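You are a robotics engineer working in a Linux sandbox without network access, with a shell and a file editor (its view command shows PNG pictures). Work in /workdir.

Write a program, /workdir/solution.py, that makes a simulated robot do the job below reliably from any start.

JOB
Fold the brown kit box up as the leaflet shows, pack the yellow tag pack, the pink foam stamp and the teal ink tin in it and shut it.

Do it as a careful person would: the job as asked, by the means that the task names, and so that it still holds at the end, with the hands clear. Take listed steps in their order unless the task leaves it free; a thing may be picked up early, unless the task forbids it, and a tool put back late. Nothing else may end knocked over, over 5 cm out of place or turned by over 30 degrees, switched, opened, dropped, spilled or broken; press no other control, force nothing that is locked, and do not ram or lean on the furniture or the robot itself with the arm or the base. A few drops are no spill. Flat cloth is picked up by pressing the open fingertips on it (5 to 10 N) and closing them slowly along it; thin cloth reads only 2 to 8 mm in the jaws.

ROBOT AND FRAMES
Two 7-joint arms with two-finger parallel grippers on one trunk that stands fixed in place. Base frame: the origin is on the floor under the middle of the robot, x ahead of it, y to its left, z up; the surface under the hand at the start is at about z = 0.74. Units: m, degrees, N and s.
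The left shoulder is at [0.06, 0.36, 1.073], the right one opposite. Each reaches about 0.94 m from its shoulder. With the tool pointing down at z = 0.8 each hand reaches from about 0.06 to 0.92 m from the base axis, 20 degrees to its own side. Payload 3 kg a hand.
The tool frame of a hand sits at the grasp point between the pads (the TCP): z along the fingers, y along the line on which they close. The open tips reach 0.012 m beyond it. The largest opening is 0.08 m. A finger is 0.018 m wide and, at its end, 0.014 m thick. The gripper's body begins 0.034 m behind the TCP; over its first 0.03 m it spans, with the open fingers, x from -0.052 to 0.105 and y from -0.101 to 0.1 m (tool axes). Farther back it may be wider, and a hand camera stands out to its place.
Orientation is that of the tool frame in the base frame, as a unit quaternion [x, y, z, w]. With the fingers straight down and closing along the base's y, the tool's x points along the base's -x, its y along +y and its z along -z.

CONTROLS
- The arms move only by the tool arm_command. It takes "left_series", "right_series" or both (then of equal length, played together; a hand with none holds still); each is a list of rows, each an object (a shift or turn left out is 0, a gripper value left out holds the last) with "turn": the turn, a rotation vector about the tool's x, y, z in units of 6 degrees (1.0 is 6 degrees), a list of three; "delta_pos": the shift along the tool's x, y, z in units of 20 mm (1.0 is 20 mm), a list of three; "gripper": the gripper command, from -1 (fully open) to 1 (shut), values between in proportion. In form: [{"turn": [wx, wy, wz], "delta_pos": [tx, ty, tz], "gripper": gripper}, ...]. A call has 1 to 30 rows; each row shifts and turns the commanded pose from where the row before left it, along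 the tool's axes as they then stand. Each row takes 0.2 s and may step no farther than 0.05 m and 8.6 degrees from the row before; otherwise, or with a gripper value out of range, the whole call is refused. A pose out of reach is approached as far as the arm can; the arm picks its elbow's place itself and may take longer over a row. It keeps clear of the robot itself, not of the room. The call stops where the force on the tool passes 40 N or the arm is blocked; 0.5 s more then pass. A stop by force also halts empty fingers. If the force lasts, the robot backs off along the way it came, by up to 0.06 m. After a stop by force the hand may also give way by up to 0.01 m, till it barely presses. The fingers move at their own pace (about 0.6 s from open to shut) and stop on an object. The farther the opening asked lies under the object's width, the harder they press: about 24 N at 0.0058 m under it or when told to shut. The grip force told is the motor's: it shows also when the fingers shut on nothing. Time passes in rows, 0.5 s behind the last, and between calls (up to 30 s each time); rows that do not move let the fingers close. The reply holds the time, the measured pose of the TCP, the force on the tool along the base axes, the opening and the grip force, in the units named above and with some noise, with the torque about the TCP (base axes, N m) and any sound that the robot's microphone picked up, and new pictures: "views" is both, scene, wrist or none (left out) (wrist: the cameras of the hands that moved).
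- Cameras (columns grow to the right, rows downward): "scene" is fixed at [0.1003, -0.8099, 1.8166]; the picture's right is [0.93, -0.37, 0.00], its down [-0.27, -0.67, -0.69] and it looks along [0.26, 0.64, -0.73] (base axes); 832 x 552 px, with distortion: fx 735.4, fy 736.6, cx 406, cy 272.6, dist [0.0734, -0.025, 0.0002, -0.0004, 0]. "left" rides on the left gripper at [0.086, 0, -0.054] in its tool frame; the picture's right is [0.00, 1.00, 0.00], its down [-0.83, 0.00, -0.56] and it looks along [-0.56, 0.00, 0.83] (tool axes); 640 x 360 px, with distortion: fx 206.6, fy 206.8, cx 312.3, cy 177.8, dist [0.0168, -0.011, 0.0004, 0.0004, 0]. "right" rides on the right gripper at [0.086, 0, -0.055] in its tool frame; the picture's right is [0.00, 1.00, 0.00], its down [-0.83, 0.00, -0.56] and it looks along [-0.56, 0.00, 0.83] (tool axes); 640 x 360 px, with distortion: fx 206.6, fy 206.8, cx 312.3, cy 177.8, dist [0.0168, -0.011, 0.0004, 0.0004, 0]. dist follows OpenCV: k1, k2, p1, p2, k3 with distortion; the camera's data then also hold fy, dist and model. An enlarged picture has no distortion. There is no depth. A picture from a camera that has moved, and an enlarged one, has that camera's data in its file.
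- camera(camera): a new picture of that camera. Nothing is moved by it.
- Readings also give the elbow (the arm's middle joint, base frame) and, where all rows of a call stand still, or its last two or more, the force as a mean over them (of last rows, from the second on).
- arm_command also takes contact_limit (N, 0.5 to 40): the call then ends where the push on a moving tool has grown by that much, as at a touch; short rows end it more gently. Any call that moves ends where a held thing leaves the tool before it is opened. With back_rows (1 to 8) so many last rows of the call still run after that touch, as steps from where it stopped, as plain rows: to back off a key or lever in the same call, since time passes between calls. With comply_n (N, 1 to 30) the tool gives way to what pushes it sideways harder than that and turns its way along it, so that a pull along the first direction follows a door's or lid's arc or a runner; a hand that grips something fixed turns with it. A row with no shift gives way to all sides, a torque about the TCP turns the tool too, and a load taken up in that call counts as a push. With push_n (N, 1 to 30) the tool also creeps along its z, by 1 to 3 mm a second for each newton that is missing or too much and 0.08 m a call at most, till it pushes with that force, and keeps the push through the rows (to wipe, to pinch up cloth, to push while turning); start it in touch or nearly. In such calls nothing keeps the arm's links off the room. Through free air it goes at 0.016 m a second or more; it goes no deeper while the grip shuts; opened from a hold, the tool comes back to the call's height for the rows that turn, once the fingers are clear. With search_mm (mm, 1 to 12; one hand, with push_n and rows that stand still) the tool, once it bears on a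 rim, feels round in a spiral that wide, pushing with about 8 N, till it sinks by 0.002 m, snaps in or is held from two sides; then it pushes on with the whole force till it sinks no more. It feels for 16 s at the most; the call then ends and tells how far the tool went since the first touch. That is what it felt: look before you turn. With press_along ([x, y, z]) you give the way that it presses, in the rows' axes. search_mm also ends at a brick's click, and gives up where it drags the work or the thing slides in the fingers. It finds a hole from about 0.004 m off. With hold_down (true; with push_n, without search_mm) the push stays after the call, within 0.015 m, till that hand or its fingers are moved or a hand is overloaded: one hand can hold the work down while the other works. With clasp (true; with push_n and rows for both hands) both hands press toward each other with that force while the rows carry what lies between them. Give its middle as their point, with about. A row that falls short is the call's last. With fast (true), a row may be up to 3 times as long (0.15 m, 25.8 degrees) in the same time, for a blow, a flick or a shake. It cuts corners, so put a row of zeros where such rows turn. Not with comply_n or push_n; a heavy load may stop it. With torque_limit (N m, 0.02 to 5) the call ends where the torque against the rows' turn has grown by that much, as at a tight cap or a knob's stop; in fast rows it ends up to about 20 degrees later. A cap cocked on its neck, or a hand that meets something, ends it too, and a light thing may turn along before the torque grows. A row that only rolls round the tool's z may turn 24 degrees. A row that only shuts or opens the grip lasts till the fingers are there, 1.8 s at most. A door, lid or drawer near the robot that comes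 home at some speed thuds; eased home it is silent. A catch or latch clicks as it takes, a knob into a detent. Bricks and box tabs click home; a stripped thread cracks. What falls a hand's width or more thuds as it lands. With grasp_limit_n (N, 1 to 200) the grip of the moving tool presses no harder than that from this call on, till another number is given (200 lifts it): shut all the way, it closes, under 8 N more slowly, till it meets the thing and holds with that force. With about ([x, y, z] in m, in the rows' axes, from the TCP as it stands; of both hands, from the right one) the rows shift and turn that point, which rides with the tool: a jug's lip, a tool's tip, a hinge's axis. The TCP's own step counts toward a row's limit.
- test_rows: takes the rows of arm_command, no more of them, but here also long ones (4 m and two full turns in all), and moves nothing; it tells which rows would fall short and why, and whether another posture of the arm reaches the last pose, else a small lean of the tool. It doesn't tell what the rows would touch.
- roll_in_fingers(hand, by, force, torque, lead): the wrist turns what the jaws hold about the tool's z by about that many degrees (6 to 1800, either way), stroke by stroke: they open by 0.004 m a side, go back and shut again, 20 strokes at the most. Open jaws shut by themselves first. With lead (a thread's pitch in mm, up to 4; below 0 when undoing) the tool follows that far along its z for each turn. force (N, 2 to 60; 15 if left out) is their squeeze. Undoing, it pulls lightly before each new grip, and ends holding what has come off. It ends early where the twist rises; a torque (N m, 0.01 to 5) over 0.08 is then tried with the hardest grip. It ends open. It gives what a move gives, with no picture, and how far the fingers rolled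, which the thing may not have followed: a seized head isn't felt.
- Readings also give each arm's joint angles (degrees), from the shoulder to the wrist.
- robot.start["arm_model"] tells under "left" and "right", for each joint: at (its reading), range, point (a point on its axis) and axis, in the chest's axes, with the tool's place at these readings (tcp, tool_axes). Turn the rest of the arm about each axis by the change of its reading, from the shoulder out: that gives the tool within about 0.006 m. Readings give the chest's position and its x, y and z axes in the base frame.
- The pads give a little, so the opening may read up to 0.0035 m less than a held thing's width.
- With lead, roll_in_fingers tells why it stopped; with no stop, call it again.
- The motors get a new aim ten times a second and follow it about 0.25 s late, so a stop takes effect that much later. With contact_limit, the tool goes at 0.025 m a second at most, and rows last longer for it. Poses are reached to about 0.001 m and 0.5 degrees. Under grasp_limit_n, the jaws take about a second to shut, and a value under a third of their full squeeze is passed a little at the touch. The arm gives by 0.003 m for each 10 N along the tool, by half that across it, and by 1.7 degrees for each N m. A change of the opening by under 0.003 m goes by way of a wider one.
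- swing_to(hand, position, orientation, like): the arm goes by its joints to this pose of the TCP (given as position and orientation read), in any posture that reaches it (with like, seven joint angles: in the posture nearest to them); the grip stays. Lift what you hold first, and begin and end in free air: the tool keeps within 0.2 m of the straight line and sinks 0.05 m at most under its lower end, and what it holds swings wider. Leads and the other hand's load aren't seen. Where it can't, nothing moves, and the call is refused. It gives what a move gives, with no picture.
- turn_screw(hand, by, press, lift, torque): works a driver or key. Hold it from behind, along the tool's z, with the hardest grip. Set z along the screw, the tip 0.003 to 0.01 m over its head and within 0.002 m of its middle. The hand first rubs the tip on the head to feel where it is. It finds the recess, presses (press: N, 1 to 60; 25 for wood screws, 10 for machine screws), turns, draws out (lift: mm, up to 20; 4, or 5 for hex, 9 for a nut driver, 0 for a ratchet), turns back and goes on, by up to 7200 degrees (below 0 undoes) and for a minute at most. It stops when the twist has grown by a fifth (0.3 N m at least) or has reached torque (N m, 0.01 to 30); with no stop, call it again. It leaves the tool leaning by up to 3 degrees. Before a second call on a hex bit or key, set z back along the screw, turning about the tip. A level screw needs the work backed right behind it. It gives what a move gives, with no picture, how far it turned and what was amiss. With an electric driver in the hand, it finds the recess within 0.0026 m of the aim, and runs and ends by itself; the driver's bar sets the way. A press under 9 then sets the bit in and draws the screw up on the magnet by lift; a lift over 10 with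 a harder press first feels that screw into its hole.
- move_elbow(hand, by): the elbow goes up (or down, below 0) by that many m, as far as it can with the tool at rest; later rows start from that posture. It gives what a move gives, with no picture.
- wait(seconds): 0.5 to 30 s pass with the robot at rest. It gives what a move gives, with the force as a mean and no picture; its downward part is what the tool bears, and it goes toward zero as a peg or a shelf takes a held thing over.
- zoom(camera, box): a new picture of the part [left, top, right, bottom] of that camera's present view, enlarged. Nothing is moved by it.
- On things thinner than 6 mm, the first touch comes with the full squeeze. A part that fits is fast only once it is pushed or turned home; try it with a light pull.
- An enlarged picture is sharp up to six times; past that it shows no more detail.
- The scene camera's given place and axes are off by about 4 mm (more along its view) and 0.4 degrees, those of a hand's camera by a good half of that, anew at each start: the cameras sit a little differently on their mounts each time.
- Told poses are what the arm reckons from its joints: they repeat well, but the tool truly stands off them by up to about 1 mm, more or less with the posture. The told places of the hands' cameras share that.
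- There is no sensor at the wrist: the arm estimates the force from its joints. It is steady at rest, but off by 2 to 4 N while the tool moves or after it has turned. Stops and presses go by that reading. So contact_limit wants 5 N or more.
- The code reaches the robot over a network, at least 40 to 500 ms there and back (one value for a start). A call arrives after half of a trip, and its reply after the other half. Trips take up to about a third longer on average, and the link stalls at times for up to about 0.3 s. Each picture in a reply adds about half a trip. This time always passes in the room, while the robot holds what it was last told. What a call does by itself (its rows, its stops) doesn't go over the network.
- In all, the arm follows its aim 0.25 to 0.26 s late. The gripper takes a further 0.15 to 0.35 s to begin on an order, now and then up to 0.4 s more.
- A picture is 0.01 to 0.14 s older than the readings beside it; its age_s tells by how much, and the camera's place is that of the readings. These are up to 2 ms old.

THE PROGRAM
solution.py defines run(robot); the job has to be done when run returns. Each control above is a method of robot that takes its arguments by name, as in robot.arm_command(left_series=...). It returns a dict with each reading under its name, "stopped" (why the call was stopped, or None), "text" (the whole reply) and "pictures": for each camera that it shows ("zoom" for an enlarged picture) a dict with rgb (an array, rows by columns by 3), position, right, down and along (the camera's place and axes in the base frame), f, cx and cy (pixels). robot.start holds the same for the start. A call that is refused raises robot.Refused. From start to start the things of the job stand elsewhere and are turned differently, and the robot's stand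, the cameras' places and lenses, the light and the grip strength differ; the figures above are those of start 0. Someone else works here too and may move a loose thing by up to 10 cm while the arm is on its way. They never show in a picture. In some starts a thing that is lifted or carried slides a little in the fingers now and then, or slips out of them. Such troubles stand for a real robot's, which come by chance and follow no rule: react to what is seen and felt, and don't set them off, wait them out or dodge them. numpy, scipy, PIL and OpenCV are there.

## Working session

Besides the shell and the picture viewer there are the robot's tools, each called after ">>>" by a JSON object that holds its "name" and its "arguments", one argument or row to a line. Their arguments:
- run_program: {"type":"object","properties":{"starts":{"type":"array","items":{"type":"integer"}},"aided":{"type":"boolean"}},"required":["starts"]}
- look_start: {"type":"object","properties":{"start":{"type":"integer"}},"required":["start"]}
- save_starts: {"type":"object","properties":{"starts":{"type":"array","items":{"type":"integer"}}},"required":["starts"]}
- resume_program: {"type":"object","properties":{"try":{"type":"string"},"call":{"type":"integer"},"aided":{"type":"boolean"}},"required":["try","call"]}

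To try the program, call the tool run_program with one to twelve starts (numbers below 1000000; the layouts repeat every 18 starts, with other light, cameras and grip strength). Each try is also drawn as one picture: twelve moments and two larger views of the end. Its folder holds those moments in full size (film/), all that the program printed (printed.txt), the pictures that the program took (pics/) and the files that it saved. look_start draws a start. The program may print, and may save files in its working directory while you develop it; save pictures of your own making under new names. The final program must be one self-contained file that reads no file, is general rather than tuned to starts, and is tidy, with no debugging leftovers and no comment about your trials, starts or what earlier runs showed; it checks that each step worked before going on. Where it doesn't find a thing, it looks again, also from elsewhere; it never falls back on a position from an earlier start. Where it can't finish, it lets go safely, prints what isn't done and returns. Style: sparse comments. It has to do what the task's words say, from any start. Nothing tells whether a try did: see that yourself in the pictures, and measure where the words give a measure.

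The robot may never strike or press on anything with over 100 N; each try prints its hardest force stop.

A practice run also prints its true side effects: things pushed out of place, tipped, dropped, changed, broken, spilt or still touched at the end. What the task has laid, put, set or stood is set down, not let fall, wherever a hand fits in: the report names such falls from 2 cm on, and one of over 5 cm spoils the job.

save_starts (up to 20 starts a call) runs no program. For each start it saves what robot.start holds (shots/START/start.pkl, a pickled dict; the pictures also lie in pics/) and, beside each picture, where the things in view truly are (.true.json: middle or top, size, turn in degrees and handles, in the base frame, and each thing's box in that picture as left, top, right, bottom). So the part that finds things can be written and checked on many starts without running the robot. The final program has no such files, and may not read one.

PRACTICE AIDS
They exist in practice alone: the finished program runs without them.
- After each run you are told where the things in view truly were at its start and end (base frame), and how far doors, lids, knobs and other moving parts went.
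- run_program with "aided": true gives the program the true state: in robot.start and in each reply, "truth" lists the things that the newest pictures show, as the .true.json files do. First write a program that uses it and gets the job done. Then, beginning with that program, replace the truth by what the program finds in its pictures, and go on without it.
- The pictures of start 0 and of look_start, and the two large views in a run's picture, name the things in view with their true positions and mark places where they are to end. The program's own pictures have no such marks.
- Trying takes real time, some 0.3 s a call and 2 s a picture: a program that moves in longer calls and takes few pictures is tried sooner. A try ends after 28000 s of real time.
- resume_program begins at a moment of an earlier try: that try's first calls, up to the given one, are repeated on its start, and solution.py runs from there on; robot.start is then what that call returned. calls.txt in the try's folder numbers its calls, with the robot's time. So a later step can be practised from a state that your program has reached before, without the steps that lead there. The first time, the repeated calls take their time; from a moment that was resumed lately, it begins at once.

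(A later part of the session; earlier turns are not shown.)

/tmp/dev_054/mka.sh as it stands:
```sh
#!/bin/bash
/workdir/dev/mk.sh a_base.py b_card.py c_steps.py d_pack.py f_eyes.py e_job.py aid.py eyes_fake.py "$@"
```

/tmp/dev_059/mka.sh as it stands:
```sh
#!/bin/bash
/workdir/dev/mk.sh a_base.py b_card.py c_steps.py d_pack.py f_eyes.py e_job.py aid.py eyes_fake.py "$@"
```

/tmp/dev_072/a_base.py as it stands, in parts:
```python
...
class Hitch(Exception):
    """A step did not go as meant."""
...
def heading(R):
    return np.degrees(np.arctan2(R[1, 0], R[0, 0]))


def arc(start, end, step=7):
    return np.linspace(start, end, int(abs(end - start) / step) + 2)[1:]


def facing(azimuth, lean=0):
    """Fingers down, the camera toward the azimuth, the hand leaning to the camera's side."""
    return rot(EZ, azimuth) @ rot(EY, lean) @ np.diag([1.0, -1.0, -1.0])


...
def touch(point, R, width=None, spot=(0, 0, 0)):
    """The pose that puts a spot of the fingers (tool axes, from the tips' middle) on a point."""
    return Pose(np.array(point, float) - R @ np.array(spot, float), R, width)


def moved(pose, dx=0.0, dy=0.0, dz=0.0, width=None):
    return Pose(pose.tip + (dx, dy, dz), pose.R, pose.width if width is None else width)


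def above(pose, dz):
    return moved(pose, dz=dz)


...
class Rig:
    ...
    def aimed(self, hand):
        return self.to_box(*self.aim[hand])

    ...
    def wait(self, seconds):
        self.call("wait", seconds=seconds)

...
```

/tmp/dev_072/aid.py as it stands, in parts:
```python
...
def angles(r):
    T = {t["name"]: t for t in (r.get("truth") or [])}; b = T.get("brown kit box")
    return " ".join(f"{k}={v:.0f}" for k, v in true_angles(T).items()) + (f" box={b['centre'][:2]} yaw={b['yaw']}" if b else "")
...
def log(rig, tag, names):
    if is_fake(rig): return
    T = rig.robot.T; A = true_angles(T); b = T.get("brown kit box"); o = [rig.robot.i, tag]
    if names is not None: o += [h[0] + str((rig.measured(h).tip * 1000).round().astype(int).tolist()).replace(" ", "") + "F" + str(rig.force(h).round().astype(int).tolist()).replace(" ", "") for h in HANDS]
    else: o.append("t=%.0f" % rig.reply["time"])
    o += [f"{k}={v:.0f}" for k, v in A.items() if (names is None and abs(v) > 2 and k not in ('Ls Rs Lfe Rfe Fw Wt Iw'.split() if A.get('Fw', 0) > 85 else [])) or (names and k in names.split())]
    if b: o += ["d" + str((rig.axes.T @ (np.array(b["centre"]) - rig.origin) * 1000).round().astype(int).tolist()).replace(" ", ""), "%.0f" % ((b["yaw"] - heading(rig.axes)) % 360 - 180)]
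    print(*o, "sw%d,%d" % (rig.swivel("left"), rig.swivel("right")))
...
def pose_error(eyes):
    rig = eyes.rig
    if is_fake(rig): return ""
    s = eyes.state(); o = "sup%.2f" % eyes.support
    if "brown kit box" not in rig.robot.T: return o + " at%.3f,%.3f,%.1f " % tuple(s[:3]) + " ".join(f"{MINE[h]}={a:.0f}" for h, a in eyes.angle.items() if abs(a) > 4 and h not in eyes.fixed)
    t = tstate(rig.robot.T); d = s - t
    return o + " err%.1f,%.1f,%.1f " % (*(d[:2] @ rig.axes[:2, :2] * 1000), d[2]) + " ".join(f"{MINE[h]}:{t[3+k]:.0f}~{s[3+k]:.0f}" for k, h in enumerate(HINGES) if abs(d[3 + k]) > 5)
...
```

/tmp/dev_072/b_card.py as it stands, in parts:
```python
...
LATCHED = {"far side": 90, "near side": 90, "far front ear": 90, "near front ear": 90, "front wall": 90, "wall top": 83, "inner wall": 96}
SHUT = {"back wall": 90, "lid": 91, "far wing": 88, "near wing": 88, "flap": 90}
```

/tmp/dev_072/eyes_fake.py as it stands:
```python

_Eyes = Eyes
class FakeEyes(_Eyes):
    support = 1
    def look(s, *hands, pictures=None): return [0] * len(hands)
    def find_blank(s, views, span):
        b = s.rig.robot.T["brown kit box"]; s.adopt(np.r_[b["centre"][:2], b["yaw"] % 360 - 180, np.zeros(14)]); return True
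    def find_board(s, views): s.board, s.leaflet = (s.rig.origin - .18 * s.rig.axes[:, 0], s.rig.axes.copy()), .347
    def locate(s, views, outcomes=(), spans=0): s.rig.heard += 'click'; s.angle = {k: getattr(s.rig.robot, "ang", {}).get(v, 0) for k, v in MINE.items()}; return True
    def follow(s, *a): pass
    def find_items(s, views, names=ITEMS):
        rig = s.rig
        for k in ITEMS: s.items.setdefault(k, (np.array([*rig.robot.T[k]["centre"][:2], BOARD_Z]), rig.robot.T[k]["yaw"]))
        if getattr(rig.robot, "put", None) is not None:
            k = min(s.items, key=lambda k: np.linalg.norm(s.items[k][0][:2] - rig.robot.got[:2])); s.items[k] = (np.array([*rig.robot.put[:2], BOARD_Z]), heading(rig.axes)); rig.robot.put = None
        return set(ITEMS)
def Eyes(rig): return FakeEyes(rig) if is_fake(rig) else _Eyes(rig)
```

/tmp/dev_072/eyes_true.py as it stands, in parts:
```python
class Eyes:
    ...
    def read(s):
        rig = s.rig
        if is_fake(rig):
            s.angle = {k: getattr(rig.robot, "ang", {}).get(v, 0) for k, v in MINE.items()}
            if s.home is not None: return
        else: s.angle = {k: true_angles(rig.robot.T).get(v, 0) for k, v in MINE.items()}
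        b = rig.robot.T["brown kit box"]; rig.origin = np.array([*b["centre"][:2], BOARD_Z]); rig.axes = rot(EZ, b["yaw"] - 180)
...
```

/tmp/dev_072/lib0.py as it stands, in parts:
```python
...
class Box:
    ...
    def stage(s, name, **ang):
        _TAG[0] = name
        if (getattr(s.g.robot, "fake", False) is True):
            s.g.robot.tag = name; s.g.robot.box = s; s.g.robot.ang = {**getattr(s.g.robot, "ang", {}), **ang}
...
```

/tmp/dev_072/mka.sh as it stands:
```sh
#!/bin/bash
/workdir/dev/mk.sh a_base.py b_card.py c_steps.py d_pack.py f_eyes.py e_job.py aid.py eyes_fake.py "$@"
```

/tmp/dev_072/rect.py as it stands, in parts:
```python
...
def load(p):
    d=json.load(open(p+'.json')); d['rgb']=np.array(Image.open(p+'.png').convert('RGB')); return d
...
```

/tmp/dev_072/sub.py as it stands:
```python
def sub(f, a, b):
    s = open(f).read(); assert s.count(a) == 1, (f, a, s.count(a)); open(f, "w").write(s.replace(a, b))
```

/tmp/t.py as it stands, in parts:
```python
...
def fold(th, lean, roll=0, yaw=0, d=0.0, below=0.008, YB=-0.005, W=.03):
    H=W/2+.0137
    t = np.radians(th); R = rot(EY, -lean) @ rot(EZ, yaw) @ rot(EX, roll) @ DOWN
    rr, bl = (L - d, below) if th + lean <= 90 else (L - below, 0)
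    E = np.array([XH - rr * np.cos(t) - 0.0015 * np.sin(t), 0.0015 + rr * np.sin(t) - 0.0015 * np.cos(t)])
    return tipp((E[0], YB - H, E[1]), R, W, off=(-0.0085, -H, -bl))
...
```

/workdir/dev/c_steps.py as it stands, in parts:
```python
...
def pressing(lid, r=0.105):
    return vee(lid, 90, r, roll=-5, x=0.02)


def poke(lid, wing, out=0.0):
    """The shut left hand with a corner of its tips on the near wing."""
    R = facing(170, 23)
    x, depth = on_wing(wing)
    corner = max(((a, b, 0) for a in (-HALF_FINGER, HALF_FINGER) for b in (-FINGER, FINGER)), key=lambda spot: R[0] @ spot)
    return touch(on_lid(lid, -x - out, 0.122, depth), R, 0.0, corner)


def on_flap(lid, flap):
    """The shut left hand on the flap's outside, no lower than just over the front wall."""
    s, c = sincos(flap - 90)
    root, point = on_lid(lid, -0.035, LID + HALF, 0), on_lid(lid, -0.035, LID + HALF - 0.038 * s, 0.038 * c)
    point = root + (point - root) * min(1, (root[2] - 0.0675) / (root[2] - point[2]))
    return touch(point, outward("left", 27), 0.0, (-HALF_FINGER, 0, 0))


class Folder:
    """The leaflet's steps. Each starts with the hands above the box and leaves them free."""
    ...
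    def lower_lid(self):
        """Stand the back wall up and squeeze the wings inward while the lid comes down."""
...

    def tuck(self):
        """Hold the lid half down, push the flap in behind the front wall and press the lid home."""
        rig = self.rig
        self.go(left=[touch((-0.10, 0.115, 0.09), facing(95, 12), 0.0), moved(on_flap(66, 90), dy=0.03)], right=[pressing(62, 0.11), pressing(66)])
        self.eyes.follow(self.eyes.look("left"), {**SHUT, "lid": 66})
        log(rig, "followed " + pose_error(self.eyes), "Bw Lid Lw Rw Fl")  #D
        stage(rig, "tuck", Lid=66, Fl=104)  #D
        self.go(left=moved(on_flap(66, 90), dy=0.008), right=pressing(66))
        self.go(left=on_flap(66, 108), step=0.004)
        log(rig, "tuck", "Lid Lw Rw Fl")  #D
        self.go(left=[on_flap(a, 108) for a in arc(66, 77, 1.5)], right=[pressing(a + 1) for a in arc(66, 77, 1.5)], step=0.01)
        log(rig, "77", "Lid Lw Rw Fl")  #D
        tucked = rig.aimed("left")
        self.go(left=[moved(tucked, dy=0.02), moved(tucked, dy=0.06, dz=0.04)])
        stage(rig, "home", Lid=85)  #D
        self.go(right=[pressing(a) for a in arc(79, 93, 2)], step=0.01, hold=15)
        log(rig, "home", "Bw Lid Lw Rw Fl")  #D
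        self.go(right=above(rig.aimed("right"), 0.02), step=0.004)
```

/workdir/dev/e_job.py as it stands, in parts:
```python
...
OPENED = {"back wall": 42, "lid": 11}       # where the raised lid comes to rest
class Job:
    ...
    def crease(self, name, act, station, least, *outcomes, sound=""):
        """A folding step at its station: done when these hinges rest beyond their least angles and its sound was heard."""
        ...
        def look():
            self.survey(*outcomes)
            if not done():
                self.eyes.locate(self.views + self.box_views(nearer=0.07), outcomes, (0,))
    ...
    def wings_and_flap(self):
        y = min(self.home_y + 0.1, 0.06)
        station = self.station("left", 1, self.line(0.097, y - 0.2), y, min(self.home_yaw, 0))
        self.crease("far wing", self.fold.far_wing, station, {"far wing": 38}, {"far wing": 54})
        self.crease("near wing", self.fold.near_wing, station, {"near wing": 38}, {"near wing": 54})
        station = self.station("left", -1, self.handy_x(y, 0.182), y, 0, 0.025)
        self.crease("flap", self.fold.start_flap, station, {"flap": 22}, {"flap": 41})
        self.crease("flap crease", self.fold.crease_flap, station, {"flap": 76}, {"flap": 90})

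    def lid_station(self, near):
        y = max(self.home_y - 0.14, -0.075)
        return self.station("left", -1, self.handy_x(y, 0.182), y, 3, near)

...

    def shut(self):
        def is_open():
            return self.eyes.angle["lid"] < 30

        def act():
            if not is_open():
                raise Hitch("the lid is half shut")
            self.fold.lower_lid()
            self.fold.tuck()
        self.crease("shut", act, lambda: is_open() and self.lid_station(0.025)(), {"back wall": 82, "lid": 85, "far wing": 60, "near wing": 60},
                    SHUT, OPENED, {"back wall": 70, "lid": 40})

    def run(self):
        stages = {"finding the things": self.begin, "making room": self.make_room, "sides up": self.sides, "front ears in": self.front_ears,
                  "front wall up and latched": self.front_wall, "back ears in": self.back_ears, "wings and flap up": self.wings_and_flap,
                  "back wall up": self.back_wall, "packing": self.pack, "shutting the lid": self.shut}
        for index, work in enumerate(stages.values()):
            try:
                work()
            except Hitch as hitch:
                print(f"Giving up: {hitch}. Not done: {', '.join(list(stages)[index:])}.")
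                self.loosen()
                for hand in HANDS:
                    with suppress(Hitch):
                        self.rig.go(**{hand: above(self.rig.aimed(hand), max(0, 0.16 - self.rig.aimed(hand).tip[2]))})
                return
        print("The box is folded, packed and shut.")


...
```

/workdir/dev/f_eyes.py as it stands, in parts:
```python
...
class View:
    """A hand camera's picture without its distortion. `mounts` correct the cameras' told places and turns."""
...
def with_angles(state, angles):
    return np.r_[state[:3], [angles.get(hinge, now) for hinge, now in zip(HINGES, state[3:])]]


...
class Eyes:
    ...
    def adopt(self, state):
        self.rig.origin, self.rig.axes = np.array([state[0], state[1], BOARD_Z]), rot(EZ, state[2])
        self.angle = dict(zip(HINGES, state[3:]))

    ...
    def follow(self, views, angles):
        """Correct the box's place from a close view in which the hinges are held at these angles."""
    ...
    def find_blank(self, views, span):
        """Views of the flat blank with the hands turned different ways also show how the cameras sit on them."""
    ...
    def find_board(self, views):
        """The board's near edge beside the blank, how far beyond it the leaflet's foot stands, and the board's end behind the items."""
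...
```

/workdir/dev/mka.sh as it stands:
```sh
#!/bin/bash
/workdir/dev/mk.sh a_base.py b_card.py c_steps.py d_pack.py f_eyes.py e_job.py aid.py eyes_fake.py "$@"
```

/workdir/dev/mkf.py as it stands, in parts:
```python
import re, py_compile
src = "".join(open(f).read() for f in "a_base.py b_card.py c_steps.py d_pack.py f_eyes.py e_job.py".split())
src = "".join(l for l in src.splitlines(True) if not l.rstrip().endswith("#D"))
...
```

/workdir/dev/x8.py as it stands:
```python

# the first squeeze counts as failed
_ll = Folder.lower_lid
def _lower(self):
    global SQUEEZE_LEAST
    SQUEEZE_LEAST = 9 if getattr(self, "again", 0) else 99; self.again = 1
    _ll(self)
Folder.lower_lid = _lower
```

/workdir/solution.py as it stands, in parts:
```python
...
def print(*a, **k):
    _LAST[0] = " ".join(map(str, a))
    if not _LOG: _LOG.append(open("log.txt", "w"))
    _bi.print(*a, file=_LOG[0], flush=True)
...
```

>>> {"name": "resume_program", "arguments": {
  "try": "073_start212",
  "call": 138,
  "aided": true
}}

```text
start 212: the program ran to its end; ended at 664 s after 203 calls; force stops 0; side effects: none; picture: runs/080_start212/film.png
truly, at the start (base frame, m): brown kit box middle [0.689, 0.049, 0.747], turned -177.0 degrees; yellow tag pack middle [0.684, 0.384, 0.755], turned 67.0 degrees; brown kit box inside top [0.689, 0.048, 0.749], turned -177.0 degrees; pink foam stamp middle [0.622, 0.469, 0.756], turned 36.0 degrees; teal ink tin middle [0.804, 0.265, 0.756], turned 174.0 degrees; brown kit box right back ear middle [0.576, -0.064, 0.747], turned to 0.0 degrees (shut 90.0, open 0.0); brown kit box right side middle [0.571, 0.044, 0.747], turned to 0.0 degrees (shut 90.0, open 0.0); brown kit box right lid wing middle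 [0.592, -0.17, 0.747], turned to 0.0 degrees (shut 90.0, open 0.0); brown kit box right front ear middle [0.566, 0.151, 0.747], turned to -0.0 degrees (shut 90.0, open 0.0); brown kit box back wall middle [0.694, -0.059, 0.747], turned to -0.0 degrees (shut 90.0, open 0.0); brown kit box inner wall middle [0.681, 0.217, 0.747], turned to -0.0 degrees (shut 90.0, open 0.0)
truly, at the end (base frame, m): brown kit box wall top middle [0.619, 0.007, 0.801], turned to 81.6 degrees (shut 90.0, open 0.0); brown kit box front wall middle [0.618, 0.01, 0.774], turned to 89.5 degrees (shut 90.0, open 0.0); brown kit box inner wall middle [0.619, 0.003, 0.775], turned to 97.6 degrees (shut 90.0, open 0.0); brown kit box lid middle [0.625, -0.076, 0.798], turned to 91.5 degrees (shut 90.0, open 0.0); brown kit box right side middle [0.533, -0.078, 0.774], turned to 89.8 degrees (shut 90.0, open 0.0); brown kit box left side middle [0.716, -0.065, 0.774], turned to 89.9 degrees (shut 90.0, open 0.0); brown kit box back wall middle [0.63, -0.153, 0.774], turned to 90.5 degrees (shut 90.0, open 0.0); black work board middle [0.781, 0.032, 0.743], turned -87.0 degrees; leaflet middle [0.952, 0.04, 0.879], turned -87.0 degrees; yellow t-shirt middle [0.801, -0.739, 0.773], its own corners (two of the hem, then the upper outer ends) [[0.891, -0.708, 0.75], [0.809, -0.701, 0.741], [0.73, -0.669, 0.745], [0.837, -0.825, 0.741]], the middle of its top edge [0.72, -0.777, 0.754], 20% lying open
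truly, parts that move: brown kit box right back ear turns from 90 (shut) to 0 (open) degrees: 0 at the start, -27.9 to 158.1 on the way, 91.4 at the end; brown kit box right side turns from 90 (shut) to 0 (open) degrees: 0 at the start, -3.5 to 146.8 on the way, 89.8 at the end; brown kit box right lid wing turns from 90 (shut) to 0 (open) degrees: 0 at the start, -6 to 110.1 on the way, 88 at the end; brown kit box right front ear turns from 90 (shut) to 0 (open) degrees: -0 at the start, -27.9 to 147.9 on the way, 89.6 at the end; brown kit box back wall turns from 90 (shut) to 0 (open) degrees: -0 at the start, -3.5 to 90.5 on the way, 90.5 at the end; brown kit box inner wall turns from 90 (shut) to 0 (open) degrees: -0 at the start, -0 to 102.2 on the way, 97.6 at the end; brown kit box front wall turns from 90 (shut) to 0 (open) degrees: -0 at the start, -0 to 90.6 on the way, 89.5 at the end; brown kit box lid turns from 90 (shut) to 0 (open) degrees: 0 at the start, -1.6 to 91.5 on the way, 91.5 at the end
replaying 136 calls
END The box is folded, packed and shut. shut> call 339 Ls=90 Rs=90 Lfe=90 Rfe=90 Fw=90 Wt=82 Iw=98 Lbe=92 Rbe=91 Bw=90 Lid=92 Lw=88 Rw=88 Fl=92 box=[0.624, -0.072] yaw=-176.0
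```

```bash
cd /workdir; d=$(ls -d runs/* | tail -1); sed -n '/live from/,$p' $d/log.txt | grep -vE "^(elbow|low|again|item|plan)" | cut -c1-170
```

```text
---- live from call 137
138 == carry sup0.73 err-0.9,0.7,0.3  t=271 Lbe=92 Rbe=92 d[1,0,2] -0 sw2,34
142 seesaw l[-79,-179,4]F[0,3,15] r[100,-249,18]F[-2,0,-1] Lid=-1 Lw=0 Rw=-6 d[0,-1,8] -0 sw1,30
144 hold l[-78,-180,4]F[-8,2,19] r[89,-251,14]F[3,0,-3] Lid=1 Lw=12 Rw=-0 d[2,-2,2] -0 sw5,30
146 top l[-79,-181,4]F[-6,0,18] r[36,-253,49]F[2,0,1] Lid=0 Lw=107 Rw=0 d[5,-4,2] -2 sw6,28
154 == far wing sup0.68 err-0.6,0.9,0.3  t=316 Lbe=92 Rbe=92 Lw=61 d[0,-1,1] -0 sw4,35
158 pin l[-20,113,160]F[1,-2,3] r[54,-290,11]F[-1,-2,21] Lid=-0 Lw=61 Rw=0 d[0,-1,2] -0 sw4,38
160 45 l[-83,-200,36]F[-7,3,4] r[55,-289,11]F[2,0,19] Lid=-1 Lw=61 Rw=33 d[6,-1,2] -1 sw-1,37
161 top l[-37,-202,49]F[-3,0,8] r[55,-289,11]F[3,-2,20] Lid=-0 Lw=61 Rw=107 d[9,-1,1] -1 sw2,37
168 == near wing sup0.70 err-0.7,0.9,0.2  t=348 Lbe=92 Rbe=92 Lw=61 Rw=62 d[1,0,1] 0 sw5,34
172 pin l[-23,108,160]F[0,-2,3] r[54,-289,11]F[-3,-3,20] Lid=-0 Lw=61 Rw=62 d[1,0,1] 0 sw5,37
174 pinched 0.0028 l[-88,-201,7]F[-2,-3,3] r[54,-288,11]F[-2,-3,20] Lid=-0 Rw=90 Fl=1 d[0,1,2] 0 sw12,37
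178 under l[-86,-200,29]F[-1,-1,3] r[-52,-339,5]F[0,-1,-1] Lid=-0 Rw=82 Fl=1 d[-1,2,13] 0 sw12,47
179 lowered l[-85,-200,6]F[-7,8,23] r[-51,-335,4]F[0,-10,0] Lid=0 Rw=93 Fl=14 d[-1,3,2] 0 sw14,47
188 == flap sup0.71 err-0.8,0.8,0.3  t=387 Lbe=92 Rbe=92 Lw=61 Rw=62 Fl=40 d[0,-1,1] -1 sw6,36
192 held 0.0028 l[-91,50,30]F[-4,1,16] r[-13,-202,161]F[-2,-2,-2] Ls=90 Rs=90 d[0,-1,1] 0 sw12,36
194 top l[-91,50,30]F[0,0,12] r[-51,-266,15]F[0,-2,1] Lid=-0 Fl=158 d[1,0,2] 0 sw12,35
203 == flap crease sup0.63 err-0.2,0.8,0.1  t=415 Lbe=92 Rbe=92 Lw=61 Rw=61 Fl=92 d[1,0,1] 0 sw6,36
207 held 0.0028 l[-91,49,30]F[-4,1,13] r[-11,-202,160]F[0,-2,0] Ls=90 Rs=90 d[1,0,1] 0 sw12,36
215 == carry sup0.71 err0.3,0.7,0.0  t=433 Lbe=92 Rbe=92 Lw=61 Rw=61 Fl=92 d[0,-1,2] -0 sw4,36
219 held 0.0028 l[-91,49,30]F[-3,0,10] r[-11,-200,160]F[-2,1,-1] Ls=90 Rs=90 d[0,-1,1] -0 sw10,36
222 under l[-91,50,50]F[-1,2,2] r[-83,-292,8]F[-2,-3,0] Bw=-4 Lid=-2 d[1,-2,27] 1 sw15,49
223 lowered l[-91,49,30]F[1,0,14] r[-83,-290,10]F[-1,0,-1] Bw=4 Lid=4 d[1,-1,2] -0 sw10,49
224 top l[-91,49,30]F[0,0,14] r[-83,-27,177]F[0,0,-1] Lbe=92 Rbe=92 Bw=90 Lid=26 d[1,-2,1] -0 sw10,43
233 == back wall sup0.84 err-0.2,1.0,-0.0 Fl:91~96 t=469 Lbe=92 Rbe=92 Bw=42 Lid=11 Lw=61 Rw=61 Fl=91 d[0,-1,1] -0 sw4,37
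254 == pack sup0.85 err-0.1,0.8,-0.0 Fl:91~96 t=502 Lbe=92 Rbe=92 Bw=42 Lid=11 Lw=61 Rw=61 Fl=91 d[0,-1,1] -0 sw8,38
275 == pack sup0.81 err-0.4,0.5,0.0 Fl:91~96 t=536 Lbe=92 Rbe=92 Bw=42 Lid=11 Lw=61 Rw=61 Fl=91 d[1,0,1] -0 sw7,38
296 == pack sup0.84 err-0.2,0.6,-0.0 Fl:91~96 t=568 Lbe=92 Rbe=92 Bw=42 Lid=11 Lw=61 Rw=61 Fl=91 d[0,0,1] -0 sw4,38
299 up l[-49,73,57]F[-3,2,20] r[71,-9,143]F[1,0,3] Bw=42 Lid=36 Lw=61 Rw=61 d[0,0,1] -0 sw10,64
304 squeezed l[-92,-18,147]F[-10,3,-1] r[44,-24,151]F[11,1,0] Bw=88 Lid=28 Lw=111 Rw=106 d[0,1,2] 1 sw-14,66
shut: the wings are not between the hands
314 == shut sup0.73 err0.0,0.8,0.0  t=607 Lbe=92 Rbe=91 Bw=44 Lid=16 Lw=62 Rw=62 Fl=91 d[0,-1,1] -0 sw-1,35
317 up l[-49,73,57]F[-5,5,22] r[71,-9,142]F[0,0,0] Bw=44 Lid=36 Lw=62 Rw=62 d[1,-1,2] -0 sw4,64
322 squeezed l[-91,-17,148]F[-10,3,1] r[44,-25,150]F[11,1,1] Bw=88 Lid=29 Lw=111 Rw=106 d[1,-1,2] -0 sw-21,65
323 58 l[-89,22,93]F[-5,3,0] r[42,19,107]F[7,0,2] Bw=88 Lid=57 Lw=110 Rw=110 d[0,-2,1] 1 sw-19,52
324 rel l[-129,21,95]F[2,2,-1] r[60,11,122]F[1,3,0] Bw=88 Lid=57 Lw=88 Rw=88 d[3,-1,1] 1 sw-20,45
328 followed sup0.79 err-0.9,0.4,0.0  l[-35,111,78]F[2,0,2] r[59,10,105]F[0,1,1] Bw=88 Lid=65 Lw=88 Rw=88 Fl=90 d[2,-1,1] 0 sw5,32
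330 tuck l[-34,70,75]F[1,1,3] r[60,13,105]F[1,1,-1] Lid=65 Lw=88 Rw=88 Fl=110 d[2,0,1] 0 sw6,32
331 77 l[-34,74,63]F[2,3,3] r[59,20,85]F[1,4,2] Lid=76 Lw=88 Rw=88 Fl=111 d[2,-1,1] 0 sw6,32
333 home l[-34,133,103]F[1,1,2] r[60,22,59]F[2,3,2] Bw=90 Lid=92 Lw=88 Rw=88 Fl=92 d[2,-1,1] 0 sw4,32
339 == shut sup0.60 err0.3,0.5,0.1  t=663 Lbe=92 Rbe=91 Bw=90 Lid=92 Lw=88 Rw=88 Fl=92 d[0,-1,1] -0 sw-2,38
The box is folded, packed and shut.
```

```bash
cd /workdir/dev; python3 - <<'EOF'
from sub import sub
sub('e_job.py', '{"far wing": 38}, {"far wing": 54})', '{"far wing": 45}, {"far wing": 61})')
sub('e_job.py', '{"near wing": 38}, {"near wing": 54})', '{"near wing": 45}, {"near wing": 61})')
EOF
cat > x9.py <<'EOF'

import json as _json, pickle as _pk2
def _pic(run, name):
    p = _json.load(open(f"/workdir/runs/{run}/pics/{name}.json")); p["rgb"] = cv2.imread(f"/workdir/runs/{run}/pics/{name}.png")[..., ::-1].copy(); return p
class _P:
    fake = False
    def __init__(s, robot):
        s.robot, s.Refused, s.i, s.T = robot, robot.Refused, 0, {}
        with open("/workdir/runs/073_start212/rec.pkl", "rb") as f: s0 = _pk2.load(f)[2]
        s.start = {**s0, **robot.start}
    def __getattr__(s, name):
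        def call(**kw):
            s.i += 1; r = getattr(s.robot, name)(**kw)
            for t in r.get("truth") or []: s.T[t["name"]] = t
            return r
        return call
_TAG = [None]
def run(robot):
    P = _P(robot); job = Job(P); rig, eyes = job.rig, job.eyes; R = "072_start212"
    V = lambda *names: [View(_pic(R, n), n[4:], 0.08, eyes.mounts, rig.origin, eyes.board_colours[n[4:]]) for n in names]
    a = V("000_left", "000_right"); eyes.find_blank(a, 0.2); b = V("006_left", "007_right"); eyes.find_blank(a + b, 0); eyes.find_board(a + b)
    job.home_y, job.home_yaw, job.lid_moved = rig.origin[1], heading(eyes.board[1]), True
    eyes.fixed = LATCHED
    eyes.adopt(with_angles(np.r_[0.6213, -0.0744, 3.3, np.zeros(14)], {**LATCHED, **OPENED, "far back ear": 92, "near back ear": 92, "far wing": 52, "near wing": 54, "flap": 92}))
    go, first = job.fold.go, [1]
    def skipping(**kw):
        if first and not (isinstance(kw.get("left"), list) and np.allclose(kw["left"][0].tip, poke(27, 70).tip)): return
        first.clear(); go(**kw)
    job.fold.go = skipping; wait = rig.wait; rig.wait = lambda s: first or wait(s)
    try: job.shut()
    except Hitch as h: print("GIVE UP", h)
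    print(angles({"truth": list(P.T.values())}))
EOF
cat a_base.py b_card.py c_steps.py d_pack.py f_eyes.py e_job.py aid.py x9.py > ../solution.py; python3 -m py_compile ../solution.py
```

```text
(no output)
```

>>> {"name": "resume_program", "arguments": {
  "try": "072_start212",
  "call": 303,
  "aided": true
}}

```text
start 212: the program ran to its end; ended at 659 s after 49 calls; force stops 0; side effects: none; picture: runs/081_start212/film.png
truly, at the start (base frame, m): brown kit box middle [0.689, 0.049, 0.747], turned -177.0 degrees; yellow tag pack middle [0.684, 0.384, 0.755], turned 67.0 degrees; brown kit box inside top [0.689, 0.048, 0.749], turned -177.0 degrees; pink foam stamp middle [0.622, 0.469, 0.756], turned 36.0 degrees; teal ink tin middle [0.804, 0.265, 0.756], turned 174.0 degrees; brown kit box right back ear middle [0.576, -0.064, 0.747], turned to 0.0 degrees (shut 90.0, open 0.0); brown kit box right side middle [0.571, 0.044, 0.747], turned to 0.0 degrees (shut 90.0, open 0.0); brown kit box right lid wing middle [0.592, -0.17, 0.747], turned to 0.0 degrees (shut 90.0, open 0.0); brown kit box right front ear middle [0.566, 0.151, 0.747], turned to -0.0 degrees (shut 90.0, open 0.0); brown kit box back wall middle [0.694, -0.059, 0.747], turned to -0.0 degrees (shut 90.0, open 0.0); brown kit box inner wall middle [0.681, 0.217, 0.747], turned to -0.0 degrees (shut 90.0, open 0.0)
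truly, at the end (base frame, m): brown kit box wall top middle [0.617, 0.005, 0.801], turned to 82.5 degrees (shut 90.0, open 0.0); brown kit box front wall middle [0.616, 0.008, 0.774], turned to 89.5 degrees (shut 90.0, open 0.0); brown kit box inner wall middle [0.617, 0.001, 0.775], turned to 96.6 degrees (shut 90.0, open 0.0); brown kit box lid middle [0.621, -0.078, 0.797], turned to 92.0 degrees (shut 90.0, open 0.0); brown kit box right side middle [0.53, -0.079, 0.774], turned to 89.8 degrees (shut 90.0, open 0.0); brown kit box left side middle [0.713, -0.068, 0.774], turned to 89.8 degrees (shut 90.0, open 0.0); brown kit box back wall middle [0.626, -0.155, 0.774], turned to 90.5 degrees (shut 90.0, open 0.0); black work board middle [0.78, 0.032, 0.743], turned -87.0 degrees; leaflet middle [0.952, 0.04, 0.879], turned -87.0 degrees; yellow t-shirt middle [0.801, -0.739, 0.773], its own corners (two of the hem, then the upper outer ends) [[0.891, -0.708, 0.75], [0.809, -0.701, 0.741], [0.73, -0.669, 0.745], [0.837, -0.825, 0.741]], the middle of its top edge [0.72, -0.777, 0.754], 20% lying open
truly, parts that move: brown kit box right back ear turns from 90 (shut) to 0 (open) degrees: 0 at the start, 0 to 91.9 on the way, 91.9 at the end; brown kit box right side turns from 90 (shut) to 0 (open) degrees: 0 at the start, 0 to 90.2 on the way, 89.8 at the end; brown kit box right lid wing turns from 90 (shut) to 0 (open) degrees: 0 at the start, 0 to 111 on the way, 88.1 at the end; brown kit box right front ear turns from 90 (shut) to 0 (open) degrees: -0 at the start, -0 to -0 on the way, -0 at the end; brown kit box back wall turns from 90 (shut) to 0 (open) degrees: -0 at the start, -0 to 90.5 on the way, 90.5 at the end; brown kit box inner wall turns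 from 90 (shut) to 0 (open) degrees: -0 at the start, -0 to 96.7 on the way, 96.6 at the end; brown kit box left lid wing turns from 90 (shut) to 0 (open) degrees: 50.7 at the start, 50.7 to 110.2 on the way, 88.1 at the end; brown kit box wall top turns from 90 (shut) to 0 (open) degrees: 82.4 at the start, 82.4 to 82.5 on the way, 82.5 at the end
0 up l[-88,-16,148]F[-3,3,-2] r[41,-22,148]F[-1,2,0] sw-15,68
0 squeezed l[-88,-16,148]F[-3,3,-2] r[41,-22,148]F[-1,2,0] sw-15,68
shut: the wings are not between the hands
elbow right 44 35 [-63.  37.  70.]
11 == shut sup0.70 err0.3,0.9,0.1 Lfe:0~90 Rfe:0~90 t=586 Lbe=91 Rbe=92 Bw=45 Lid=16 Lw=51 Rw=54 Fl=92 d[-1,0,1] 0 sw-1,35
15 held 0.0028 l[-91,50,30]F[-2,5,7] r[-81,-300,199]F[1,2,1] Ls=90 Rs=90 d[0,-1,1] 0 sw2,35
elbow right 30 36 [-72.  36.  76.]
24 == carry sup0.79 err-0.6,0.7,0.0 Lfe:0~90 Rfe:0~90 t=603 Lbe=91 Rbe=92 Bw=44 Lid=16 Lw=51 Rw=54 Fl=92 d[0,0,1] -0 sw0,35
27 up l[-49,74,57]F[-6,3,18] r[70,-10,141]F[0,0,2] Bw=90 Lid=36 Lw=51 Rw=54 d[1,-2,2] -0 sw5,62
32 squeezed l[-92,-17,147]F[-12,3,-3] r[44,-24,149]F[10,0,-1] Bw=87 Lid=30 Lw=110 Rw=104 d[1,-1,2] -0 sw-19,64
33 58 l[-90,22,93]F[-7,3,-2] r[41,19,105]F[7,0,2] Bw=90 Lid=57 Lw=110 Rw=111 d[0,-1,2] 1 sw-18,52
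34 rel l[-130,22,94]F[0,2,-2] r[59,12,122]F[0,0,1] Bw=90 Lid=57 Lw=88 Rw=88 d[2,-1,1] -0 sw-19,43
elbow right 44 36 [-24.  49.  51.]
38 followed sup0.76 err-0.9,1.1,0.0 Lfe:0~90 Rfe:0~90 l[-35,110,77]F[0,2,-1] r[58,10,104]F[1,1,1] Bw=90 Lid=66 Lw=88 Rw=88 Fl=92 d[1,-1,1] -1 sw7,32
40 tuck l[-34,70,75]F[-1,2,2] r[59,12,104]F[0,1,2] Lid=66 Lw=88 Rw=88 Fl=110 d[1,-1,1] -1 sw8,32
41 77 l[-34,74,63]F[2,2,0] r[59,19,83]F[-1,-1,2] Lid=77 Lw=88 Rw=88 Fl=110 d[1,-1,1] -1 sw9,32
43 home l[-34,133,103]F[-1,1,1] r[59,22,58]F[0,-1,3] Bw=90 Lid=92 Lw=88 Rw=88 Fl=92 d[1,0,1] -1 sw6,32
elbow right 17 37 [-72.  37.  75.]
49 == shut sup0.60 err0.1,1.0,0.0 Lfe:0~90 Rfe:0~90 t=658 Lbe=91 Rbe=92 Bw=90 Lid=92 Lw=88 Rw=88 Fl=92 d[0,0,1] -0 sw0,36
Ls=90 Rs=90 Fw=90 Wt=82 Iw=97 Lbe=91 Rbe=92 Bw=90 Lid=92 Lw=88 Rw=88 Fl=92 box=[0.621, -0.073] yaw=-177.0
```

```bash
cd /workdir/dev; tail -18 ../runs/080_start212/calls.txt | tr '\n' ';'; cat > x10.py <<'EOF'

# the first tuck misses the flap
_tk = Folder.tuck
def _tuck(self):
    global on_flap
    keep = on_flap
    if not getattr(self, "again2", 0): on_flap = lambda lid, flap: keep(lid, flap) if flap == 90 else moved(keep(66, 90), dy=0.02)
    self.again2 = 1
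    try: _tk(self)
    finally: on_flap = keep
Folder.tuck = _tuck
EOF
FROM=080_start212 ./mka.sh x8.py x10.py
```

```text
324 632.0 s arm_command;325 635.9 s arm_command;326 638.4 s arm_command;327 639.6 s move_elbow;328 641.6 s arm_command;329 643.8 s arm_command;330 644.0 s camera;331 645.7 s arm_command;332 647.4 s arm_command;333 649.7 s arm_command;334 651.0 s arm_command;335 656.3 s arm_command;336 658.0 s arm_command;337 658.9 s arm_command;338 661.6 s arm_command;339 663.1 s move_elbow;340 663.3 s camera;341 663.6 s camera;
```

>>> {"name": "resume_program", "arguments": {
  "try": "080_start212",
  "call": 329,
  "aided": true
}}

```text
start 212: the program ran to its end; ended at 725 s after 41 calls; force stops 1, the hardest at 45 N; side effects: none; picture: runs/082_start212/film.png
truly, at the start (base frame, m): brown kit box middle [0.689, 0.049, 0.747], turned -177.0 degrees; yellow tag pack middle [0.684, 0.384, 0.755], turned 67.0 degrees; brown kit box inside top [0.689, 0.048, 0.749], turned -177.0 degrees; pink foam stamp middle [0.622, 0.469, 0.756], turned 36.0 degrees; teal ink tin middle [0.804, 0.265, 0.756], turned 174.0 degrees; brown kit box right back ear middle [0.576, -0.064, 0.747], turned to 0.0 degrees (shut 90.0, open 0.0); brown kit box right side middle [0.571, 0.044, 0.747], turned to 0.0 degrees (shut 90.0, open 0.0); brown kit box right lid wing middle [0.592, -0.17, 0.747], turned to 0.0 degrees (shut 90.0, open 0.0); brown kit box right front ear middle [0.566, 0.151, 0.747], turned to -0.0 degrees (shut 90.0, open 0.0); brown kit box back wall middle [0.694, -0.059, 0.747], turned to -0.0 degrees (shut 90.0, open 0.0); brown kit box inner wall middle [0.681, 0.217, 0.747], turned to -0.0 degrees (shut 90.0,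 open 0.0)
truly, at the end (base frame, m): brown kit box middle [0.624, -0.069, 0.747], turned -176.0 degrees; brown kit box lid flap middle [0.618, 0.003, 0.825], turned to 87.5 degrees (shut 90.0, open 0.0); brown kit box wall top middle [0.618, 0.009, 0.801], turned to 82.1 degrees (shut 90.0, open 0.0); brown kit box right lid wing middle [0.536, -0.075, 0.804], turned to 87.9 degrees (shut 90.0, open 0.0); brown kit box front wall middle [0.618, 0.012, 0.774], turned to 89.5 degrees (shut 90.0, open 0.0); brown kit box lid middle [0.624, -0.077, 0.823], turned to 72.7 degrees (shut 90.0, open 0.0); brown kit box right side middle [0.532, -0.076, 0.774], turned to 89.7 degrees (shut 90.0, open 0.0); brown kit box left side middle [0.715, -0.063, 0.774], turned to 89.8 degrees (shut 90.0, open 0.0); brown kit box back wall middle [0.63, -0.151, 0.774], turned to 90.2 degrees (shut 90.0, open 0.0); black work board middle [0.781, 0.032, 0.743], turned -87.0 degrees; leaflet middle [0.952, 0.04, 0.879], turned -87.0 degrees
truly, parts that move: brown kit box right back ear turns from 90 (shut) to 0 (open) degrees: 0 at the start, 0 to 91.6 on the way, 91.4 at the end; brown kit box right side turns from 90 (shut) to 0 (open) degrees: 0 at the start, 0 to 90.2 on the way, 89.7 at the end; brown kit box right lid wing turns from 90 (shut) to 0 (open) degrees: 0 at the start, -6 to 110.1 on the way, 87.9 at the end; brown kit box right front ear turns from 90 (shut) to 0 (open) degrees: -0 at the start, -0 to 90 on the way, 89.6 at the end; brown kit box back wall turns from 90 (shut) to 0 (open) degrees: -0 at the start, -3.5 to 90.5 on the way, 90.2 at the end; brown kit box inner wall turns from 90 (shut) to 0 (open) degrees: -0 at the start, -0 to 98 on the way,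 97 at the end; brown kit box wall top turns from 90 (shut) to 0 (open) degrees: 81.2 at the start, 81.2 to 82.1 on the way, 82.1 at the end; brown kit box front wall turns from 90 (shut) to 0 (open) degrees: 89.5 at the start, 89.5 to 90.5 on the way, 89.5 at the end
replaying 327 calls
END Giving up: the step 'shut' did not hold. Not done: shutting the lid. shut> call 368 Ls=90 Rs=90 Lfe=90 Rfe=90 Fw=90 Wt=82 Iw=97 Lbe=92 Rbe=91 Bw=90 Lid=73 Lw=88 Rw=88 Fl=88 box=[0.624, -0.069] yaw=-176.0
```

```bash
cd /workdir; d=$(ls -d runs/* | tail -1); echo $d; sed -n '/live from/,$p' $d/log.txt | grep -vE "^(elbow|low|again|item|plan)" | cut -c1-170
```

```text
runs/082_start212
---- live from call 328
328 followed sup0.78 err-1.2,0.7,-0.1  l[-35,110,78]F[2,0,2] r[59,9,105]F[0,1,1] Bw=90 Lid=65 Lw=88 Rw=88 Fl=90 d[1,-1,1] 0 sw5,32
330 tuck l[-34,101,78]F[1,0,4] r[60,12,105]F[0,1,1] Lid=65 Lw=88 Rw=88 Fl=90 d[2,0,1] 0 sw5,32
331 77 l[-34,101,78]F[1,0,3] r[60,18,90]F[0,-3,12] Lid=72 Lw=88 Rw=88 Fl=90 d[2,0,1] 0 sw5,32
shut: stopped in row 7 (right hand): the force on the tool passed its limit at 45 N (the readings are from after the stop); the commanded pose is now the measured one
342 == shut sup0.73 err-0.1,1.1,0.2  t=688 Lbe=92 Rbe=91 Bw=90 Lid=73 Lw=88 Rw=88 Fl=88 d[0,-1,1] -0 sw0,34
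shut: the lid is half shut
350 == shut sup0.69 err-0.3,1.1,0.1  t=698 Lbe=92 Rbe=91 Bw=90 Lid=73 Lw=88 Rw=88 Fl=88 d[0,0,1] -0 sw0,34
shut: the lid is half shut
358 == shut sup0.64 err-0.5,0.9,0.2 Fl:88~80 Rw:88~96 t=709 Lbe=92 Rbe=91 Bw=90 Lid=73 Lw=88 Rw=88 Fl=88 d[1,0,1] -0 sw0,33
shut: the lid is half shut
366 == shut sup0.67 err-0.5,1.1,0.1 Rw:88~97 t=720 Lbe=92 Rbe=91 Bw=90 Lid=73 Lw=88 Rw=88 Fl=88 d[1,0,1] -0 sw-1,32
Giving up: the step 'shut' did not hold. Not done: shutting the lid.
```

```bash
cd /workdir/dev; grep -hE "^[0-9]+ (77|home) " ../runs/05[5-9]_*/log.txt ../runs/06[0-2]_*/log.txt | sed -E 's/^[0-9]+ (77|home) .* r\[.*\]F\[.*,(-?[0-9]+)\] .*Lid=([0-9]+).*/\1 \2/' | sort | uniq -c | tr '\n' ';'
python3 - <<'EOF'
from sub import sub
s = open('c_steps.py').read()
i = s.index('    def tuck(self):')
s = s[:i] + '''    def tuck(self, lid):
        """Hold the lid down at this angle, push the flap in behind the front wall and press the lid home."""
        rig = self.rig
        self.go(left=[touch((-0.10, 0.115, 0.09), facing(95, 12), 0.0), moved(on_flap(lid, 90), dy=0.03)], right=[pressing(62, 0.11), pressing(lid)])
        self.eyes.follow(self.eyes.look("left"), {**SHUT, "lid": lid})
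        log(rig, "followed " + pose_error(self.eyes), "Bw Lid Lw Rw Fl")  #D
        stage(rig, "tuck", Lid=66, Fl=104)  #D
        self.go(left=moved(on_flap(lid, 90), dy=0.008), right=pressing(lid))
        self.go(left=on_flap(lid, 108), step=0.004)
        log(rig, "tuck", "Lid Lw Rw Fl")  #D
        self.go(left=[on_flap(a, 108) for a in arc(lid, 77, 1.5)], right=[pressing(a + 1) for a in arc(lid, 77, 1.5)], step=0.01)
        log(rig, "77", "Lid Lw Rw Fl")  #D
        tucked = rig.aimed("left")
        self.go(left=[moved(tucked, dy=0.02), moved(tucked, dy=0.06, dz=0.04)])
        stage(rig, "home", Lid=85)  #D
        self.go(right=[pressing(a) for a in arc(79, 93, 2)], step=0.01, hold=15, contact_limit=20)
        log(rig, "home", "Bw Lid Lw Rw Fl")  #D
        self.go(right=above(rig.aimed("right"), 0.02), step=0.004)
'''
open('c_steps.py', 'w').write(s)
s = open('e_job.py').read()
i, j = s.index('    def shut(self):'), s.index('    def run(self):')
s = s[:i] + '''    def shut(self):
        def is_open():
            return self.eyes.angle["lid"] < 30

        def act():
            angle = self.eyes.angle
            if is_open():
                self.fold.lower_lid()
            elif angle["back wall"] < 82 or min(angle["far wing"], angle["near wing"]) < 70:
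                raise Hitch("the lid is half shut with a wing outside")
            self.fold.tuck(np.clip(angle["lid"] - 1, 66, 72))
        self.crease("shut", act, lambda: is_open() and self.lid_station(0.025)(), {"back wall": 82, "lid": 85, "far wing": 60, "near wing": 60},
                    SHUT, OPENED, {"back wall": 70, "lid": 40}, {**SHUT, "lid": 73})

''' + s[j:]
open('e_job.py', 'w').write(s)
sub('x10.py', 'def _tuck(self):', 'def _tuck(self, lid):')
sub('x10.py', '_tk(self)', '_tk(self, lid)')
EOF
FROM=080_start212 ./mka.sh x8.py x10.py
```

```text
      4 77 1;      5 77 2;      8 77 3;     12 77 4;      2 77 5;      3 77 6;      2 home 0;      5 home 1;      9 home 2;      9 home 3;      8 home 4;      1 home 5;
```

>>> {"name": "resume_program", "arguments": {
  "try": "080_start212",
  "call": 329,
  "aided": true
}}

```text
start 212: the program ran to its end; ended at 718 s after 27 calls; force stops 0; side effects: none; picture: runs/083_start212/film.png
truly, at the start (base frame, m): brown kit box middle [0.689, 0.049, 0.747], turned -177.0 degrees; yellow tag pack middle [0.684, 0.384, 0.755], turned 67.0 degrees; brown kit box inside top [0.689, 0.048, 0.749], turned -177.0 degrees; pink foam stamp middle [0.622, 0.469, 0.756], turned 36.0 degrees; teal ink tin middle [0.804, 0.265, 0.756], turned 174.0 degrees; brown kit box right back ear middle [0.576, -0.064, 0.747], turned to 0.0 degrees (shut 90.0, open 0.0); brown kit box right side middle [0.571, 0.044, 0.747], turned to 0.0 degrees (shut 90.0, open 0.0); brown kit box right lid wing middle [0.592, -0.17, 0.747], turned to 0.0 degrees (shut 90.0, open 0.0); brown kit box right front ear middle [0.566, 0.151, 0.747], turned to -0.0 degrees (shut 90.0, open 0.0); brown kit box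 back wall middle [0.694, -0.059, 0.747], turned to -0.0 degrees (shut 90.0, open 0.0); brown kit box inner wall middle [0.681, 0.217, 0.747], turned to -0.0 degrees (shut 90.0, open 0.0)
truly, at the end (base frame, m): brown kit box wall top middle [0.617, 0.007, 0.801], turned to 81.8 degrees (shut 90.0, open 0.0); brown kit box front wall middle [0.617, 0.01, 0.774], turned to 89.5 degrees (shut 90.0, open 0.0); brown kit box inner wall middle [0.618, 0.003, 0.775], turned to 97.3 degrees (shut 90.0, open 0.0); brown kit box lid middle [0.624, -0.076, 0.797], turned to 91.9 degrees (shut 90.0, open 0.0); brown kit box right side middle [0.532, -0.078, 0.774], turned to 89.7 degrees (shut 90.0, open 0.0); brown kit box left side middle [0.715, -0.065, 0.774], turned to 89.7 degrees (shut 90.0, open 0.0); brown kit box back wall middle [0.629, -0.153, 0.774], turned to 90.5 degrees (shut 90.0, open 0.0); black work board middle [0.781, 0.032, 0.743], turned -87.0 degrees; leaflet middle [0.952, 0.04, 0.879], turned -87.0 degrees; yellow t-shirt middle [0.801, -0.739, 0.773], its own corners (two of the hem, then the upper outer ends) [[0.891, -0.708, 0.75], [0.809, -0.701, 0.741], [0.73, -0.669, 0.745], [0.837, -0.825, 0.741]], the middle of its top edge [0.72, -0.777, 0.754], 20% lying open
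truly, parts that move: brown kit box right back ear turns from 90 (shut) to 0 (open) degrees: 0 at the start, 0 to 91.4 on the way, 91.4 at the end; brown kit box right side turns from 90 (shut) to 0 (open) degrees: 0 at the start, 0 to 89.9 on the way, 89.7 at the end; brown kit box right lid wing turns from 90 (shut) to 0 (open) degrees: 0 at the start, 0 to 88 on the way, 88 at the end; brown kit box right front ear turns from 90 (shut) to 0 (open) degrees: -0 at the start, -0 to -0 on the way, -0 at the end; brown kit box back wall turns from 90 (shut) to 0 (open) degrees: -0 at the start, -0 to 90.5 on the way, 90.5 at the end; brown kit box inner wall turns from 90 (shut) to 0 (open) degrees: -0 at the start, -0 to 97.6 on the way, 97.3 at the end; brown kit box left lid wing turns from 90 (shut) to 0 (open) degrees: 88 at the start, 87.9 to 88 on the way, 88 at the end; brown kit box lid flap turns from 90 (shut) to 0 (open) degrees: 90.5 at the start, 87.9 to 102.5 on the way, 91.6 at the end
replaying 327 calls
END The box is folded, packed and shut. shut> call 354 Ls=90 Rs=90 Lfe=90 Rfe=90 Fw=90 Wt=82 Iw=97 Lbe=92 Rbe=91 Bw=90 Lid=92 Lw=88 Rw=88 Fl=92 box=[0.623, -0.072] yaw=-176.0
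```

```bash
cd /workdir; d=$(ls -d runs/* | tail -1); echo $d; sed -n '/live from/,$p' $d/log.txt | grep -vE "^(elbow|low|again|item|plan)" | cut -c1-170
```

```text
runs/083_start212
---- live from call 328
328 followed sup0.78 err-1.2,0.9,0.1  l[-34,110,78]F[2,0,2] r[59,9,105]F[0,1,1] Bw=90 Lid=65 Lw=88 Rw=88 Fl=90 d[1,-1,1] -0 sw5,32
330 tuck l[-35,101,78]F[0,-1,2] r[60,12,105]F[0,3,-1] Lid=65 Lw=88 Rw=88 Fl=90 d[1,0,1] -0 sw5,32
331 77 l[-35,101,78]F[1,0,3] r[60,18,90]F[-2,-3,13] Lid=72 Lw=88 Rw=88 Fl=90 d[1,0,1] -0 sw5,32
shut: stopped in row 5 (right hand): the force on the tool changed by as much as was asked; the commanded pose now lies on the row's line, as far along as the tool got
MISS 335 right [-5.2  0.4 -4. ] [-1. -2. -1.]
342 == shut sup0.66 err0.1,1.1,0.3  t=692 Lbe=92 Rbe=91 Bw=90 Lid=73 Lw=88 Rw=88 Fl=88 d[0,0,1] -0 sw0,34
344 followed sup0.72 err0.2,1.7,0.3  l[-36,114,63]F[0,2,1] r[59,15,92]F[0,0,-1] Bw=90 Lid=73 Lw=88 Rw=88 Fl=88 d[0,-1,1] -0 sw9,45
346 tuck l[-35,74,63]F[0,5,2] r[59,16,93]F[-2,-1,0] Lid=72 Lw=88 Rw=88 Fl=102 d[0,-3,1] -0 sw10,45
347 77 l[-35,75,63]F[0,2,2] r[59,18,84]F[-1,1,1] Lid=77 Lw=88 Rw=88 Fl=101 d[0,-3,1] -0 sw10,45
349 home l[-35,134,103]F[0,0,3] r[58,22,58]F[2,-1,0] Bw=90 Lid=92 Lw=88 Rw=88 Fl=92 d[-1,-3,1] -0 sw7,44
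354 == shut sup0.66 err0.3,1.4,0.3  t=718 Lbe=92 Rbe=91 Bw=90 Lid=92 Lw=88 Rw=88 Fl=92 d[0,-2,1] -1 sw0,34
The box is folded, packed and shut.
```

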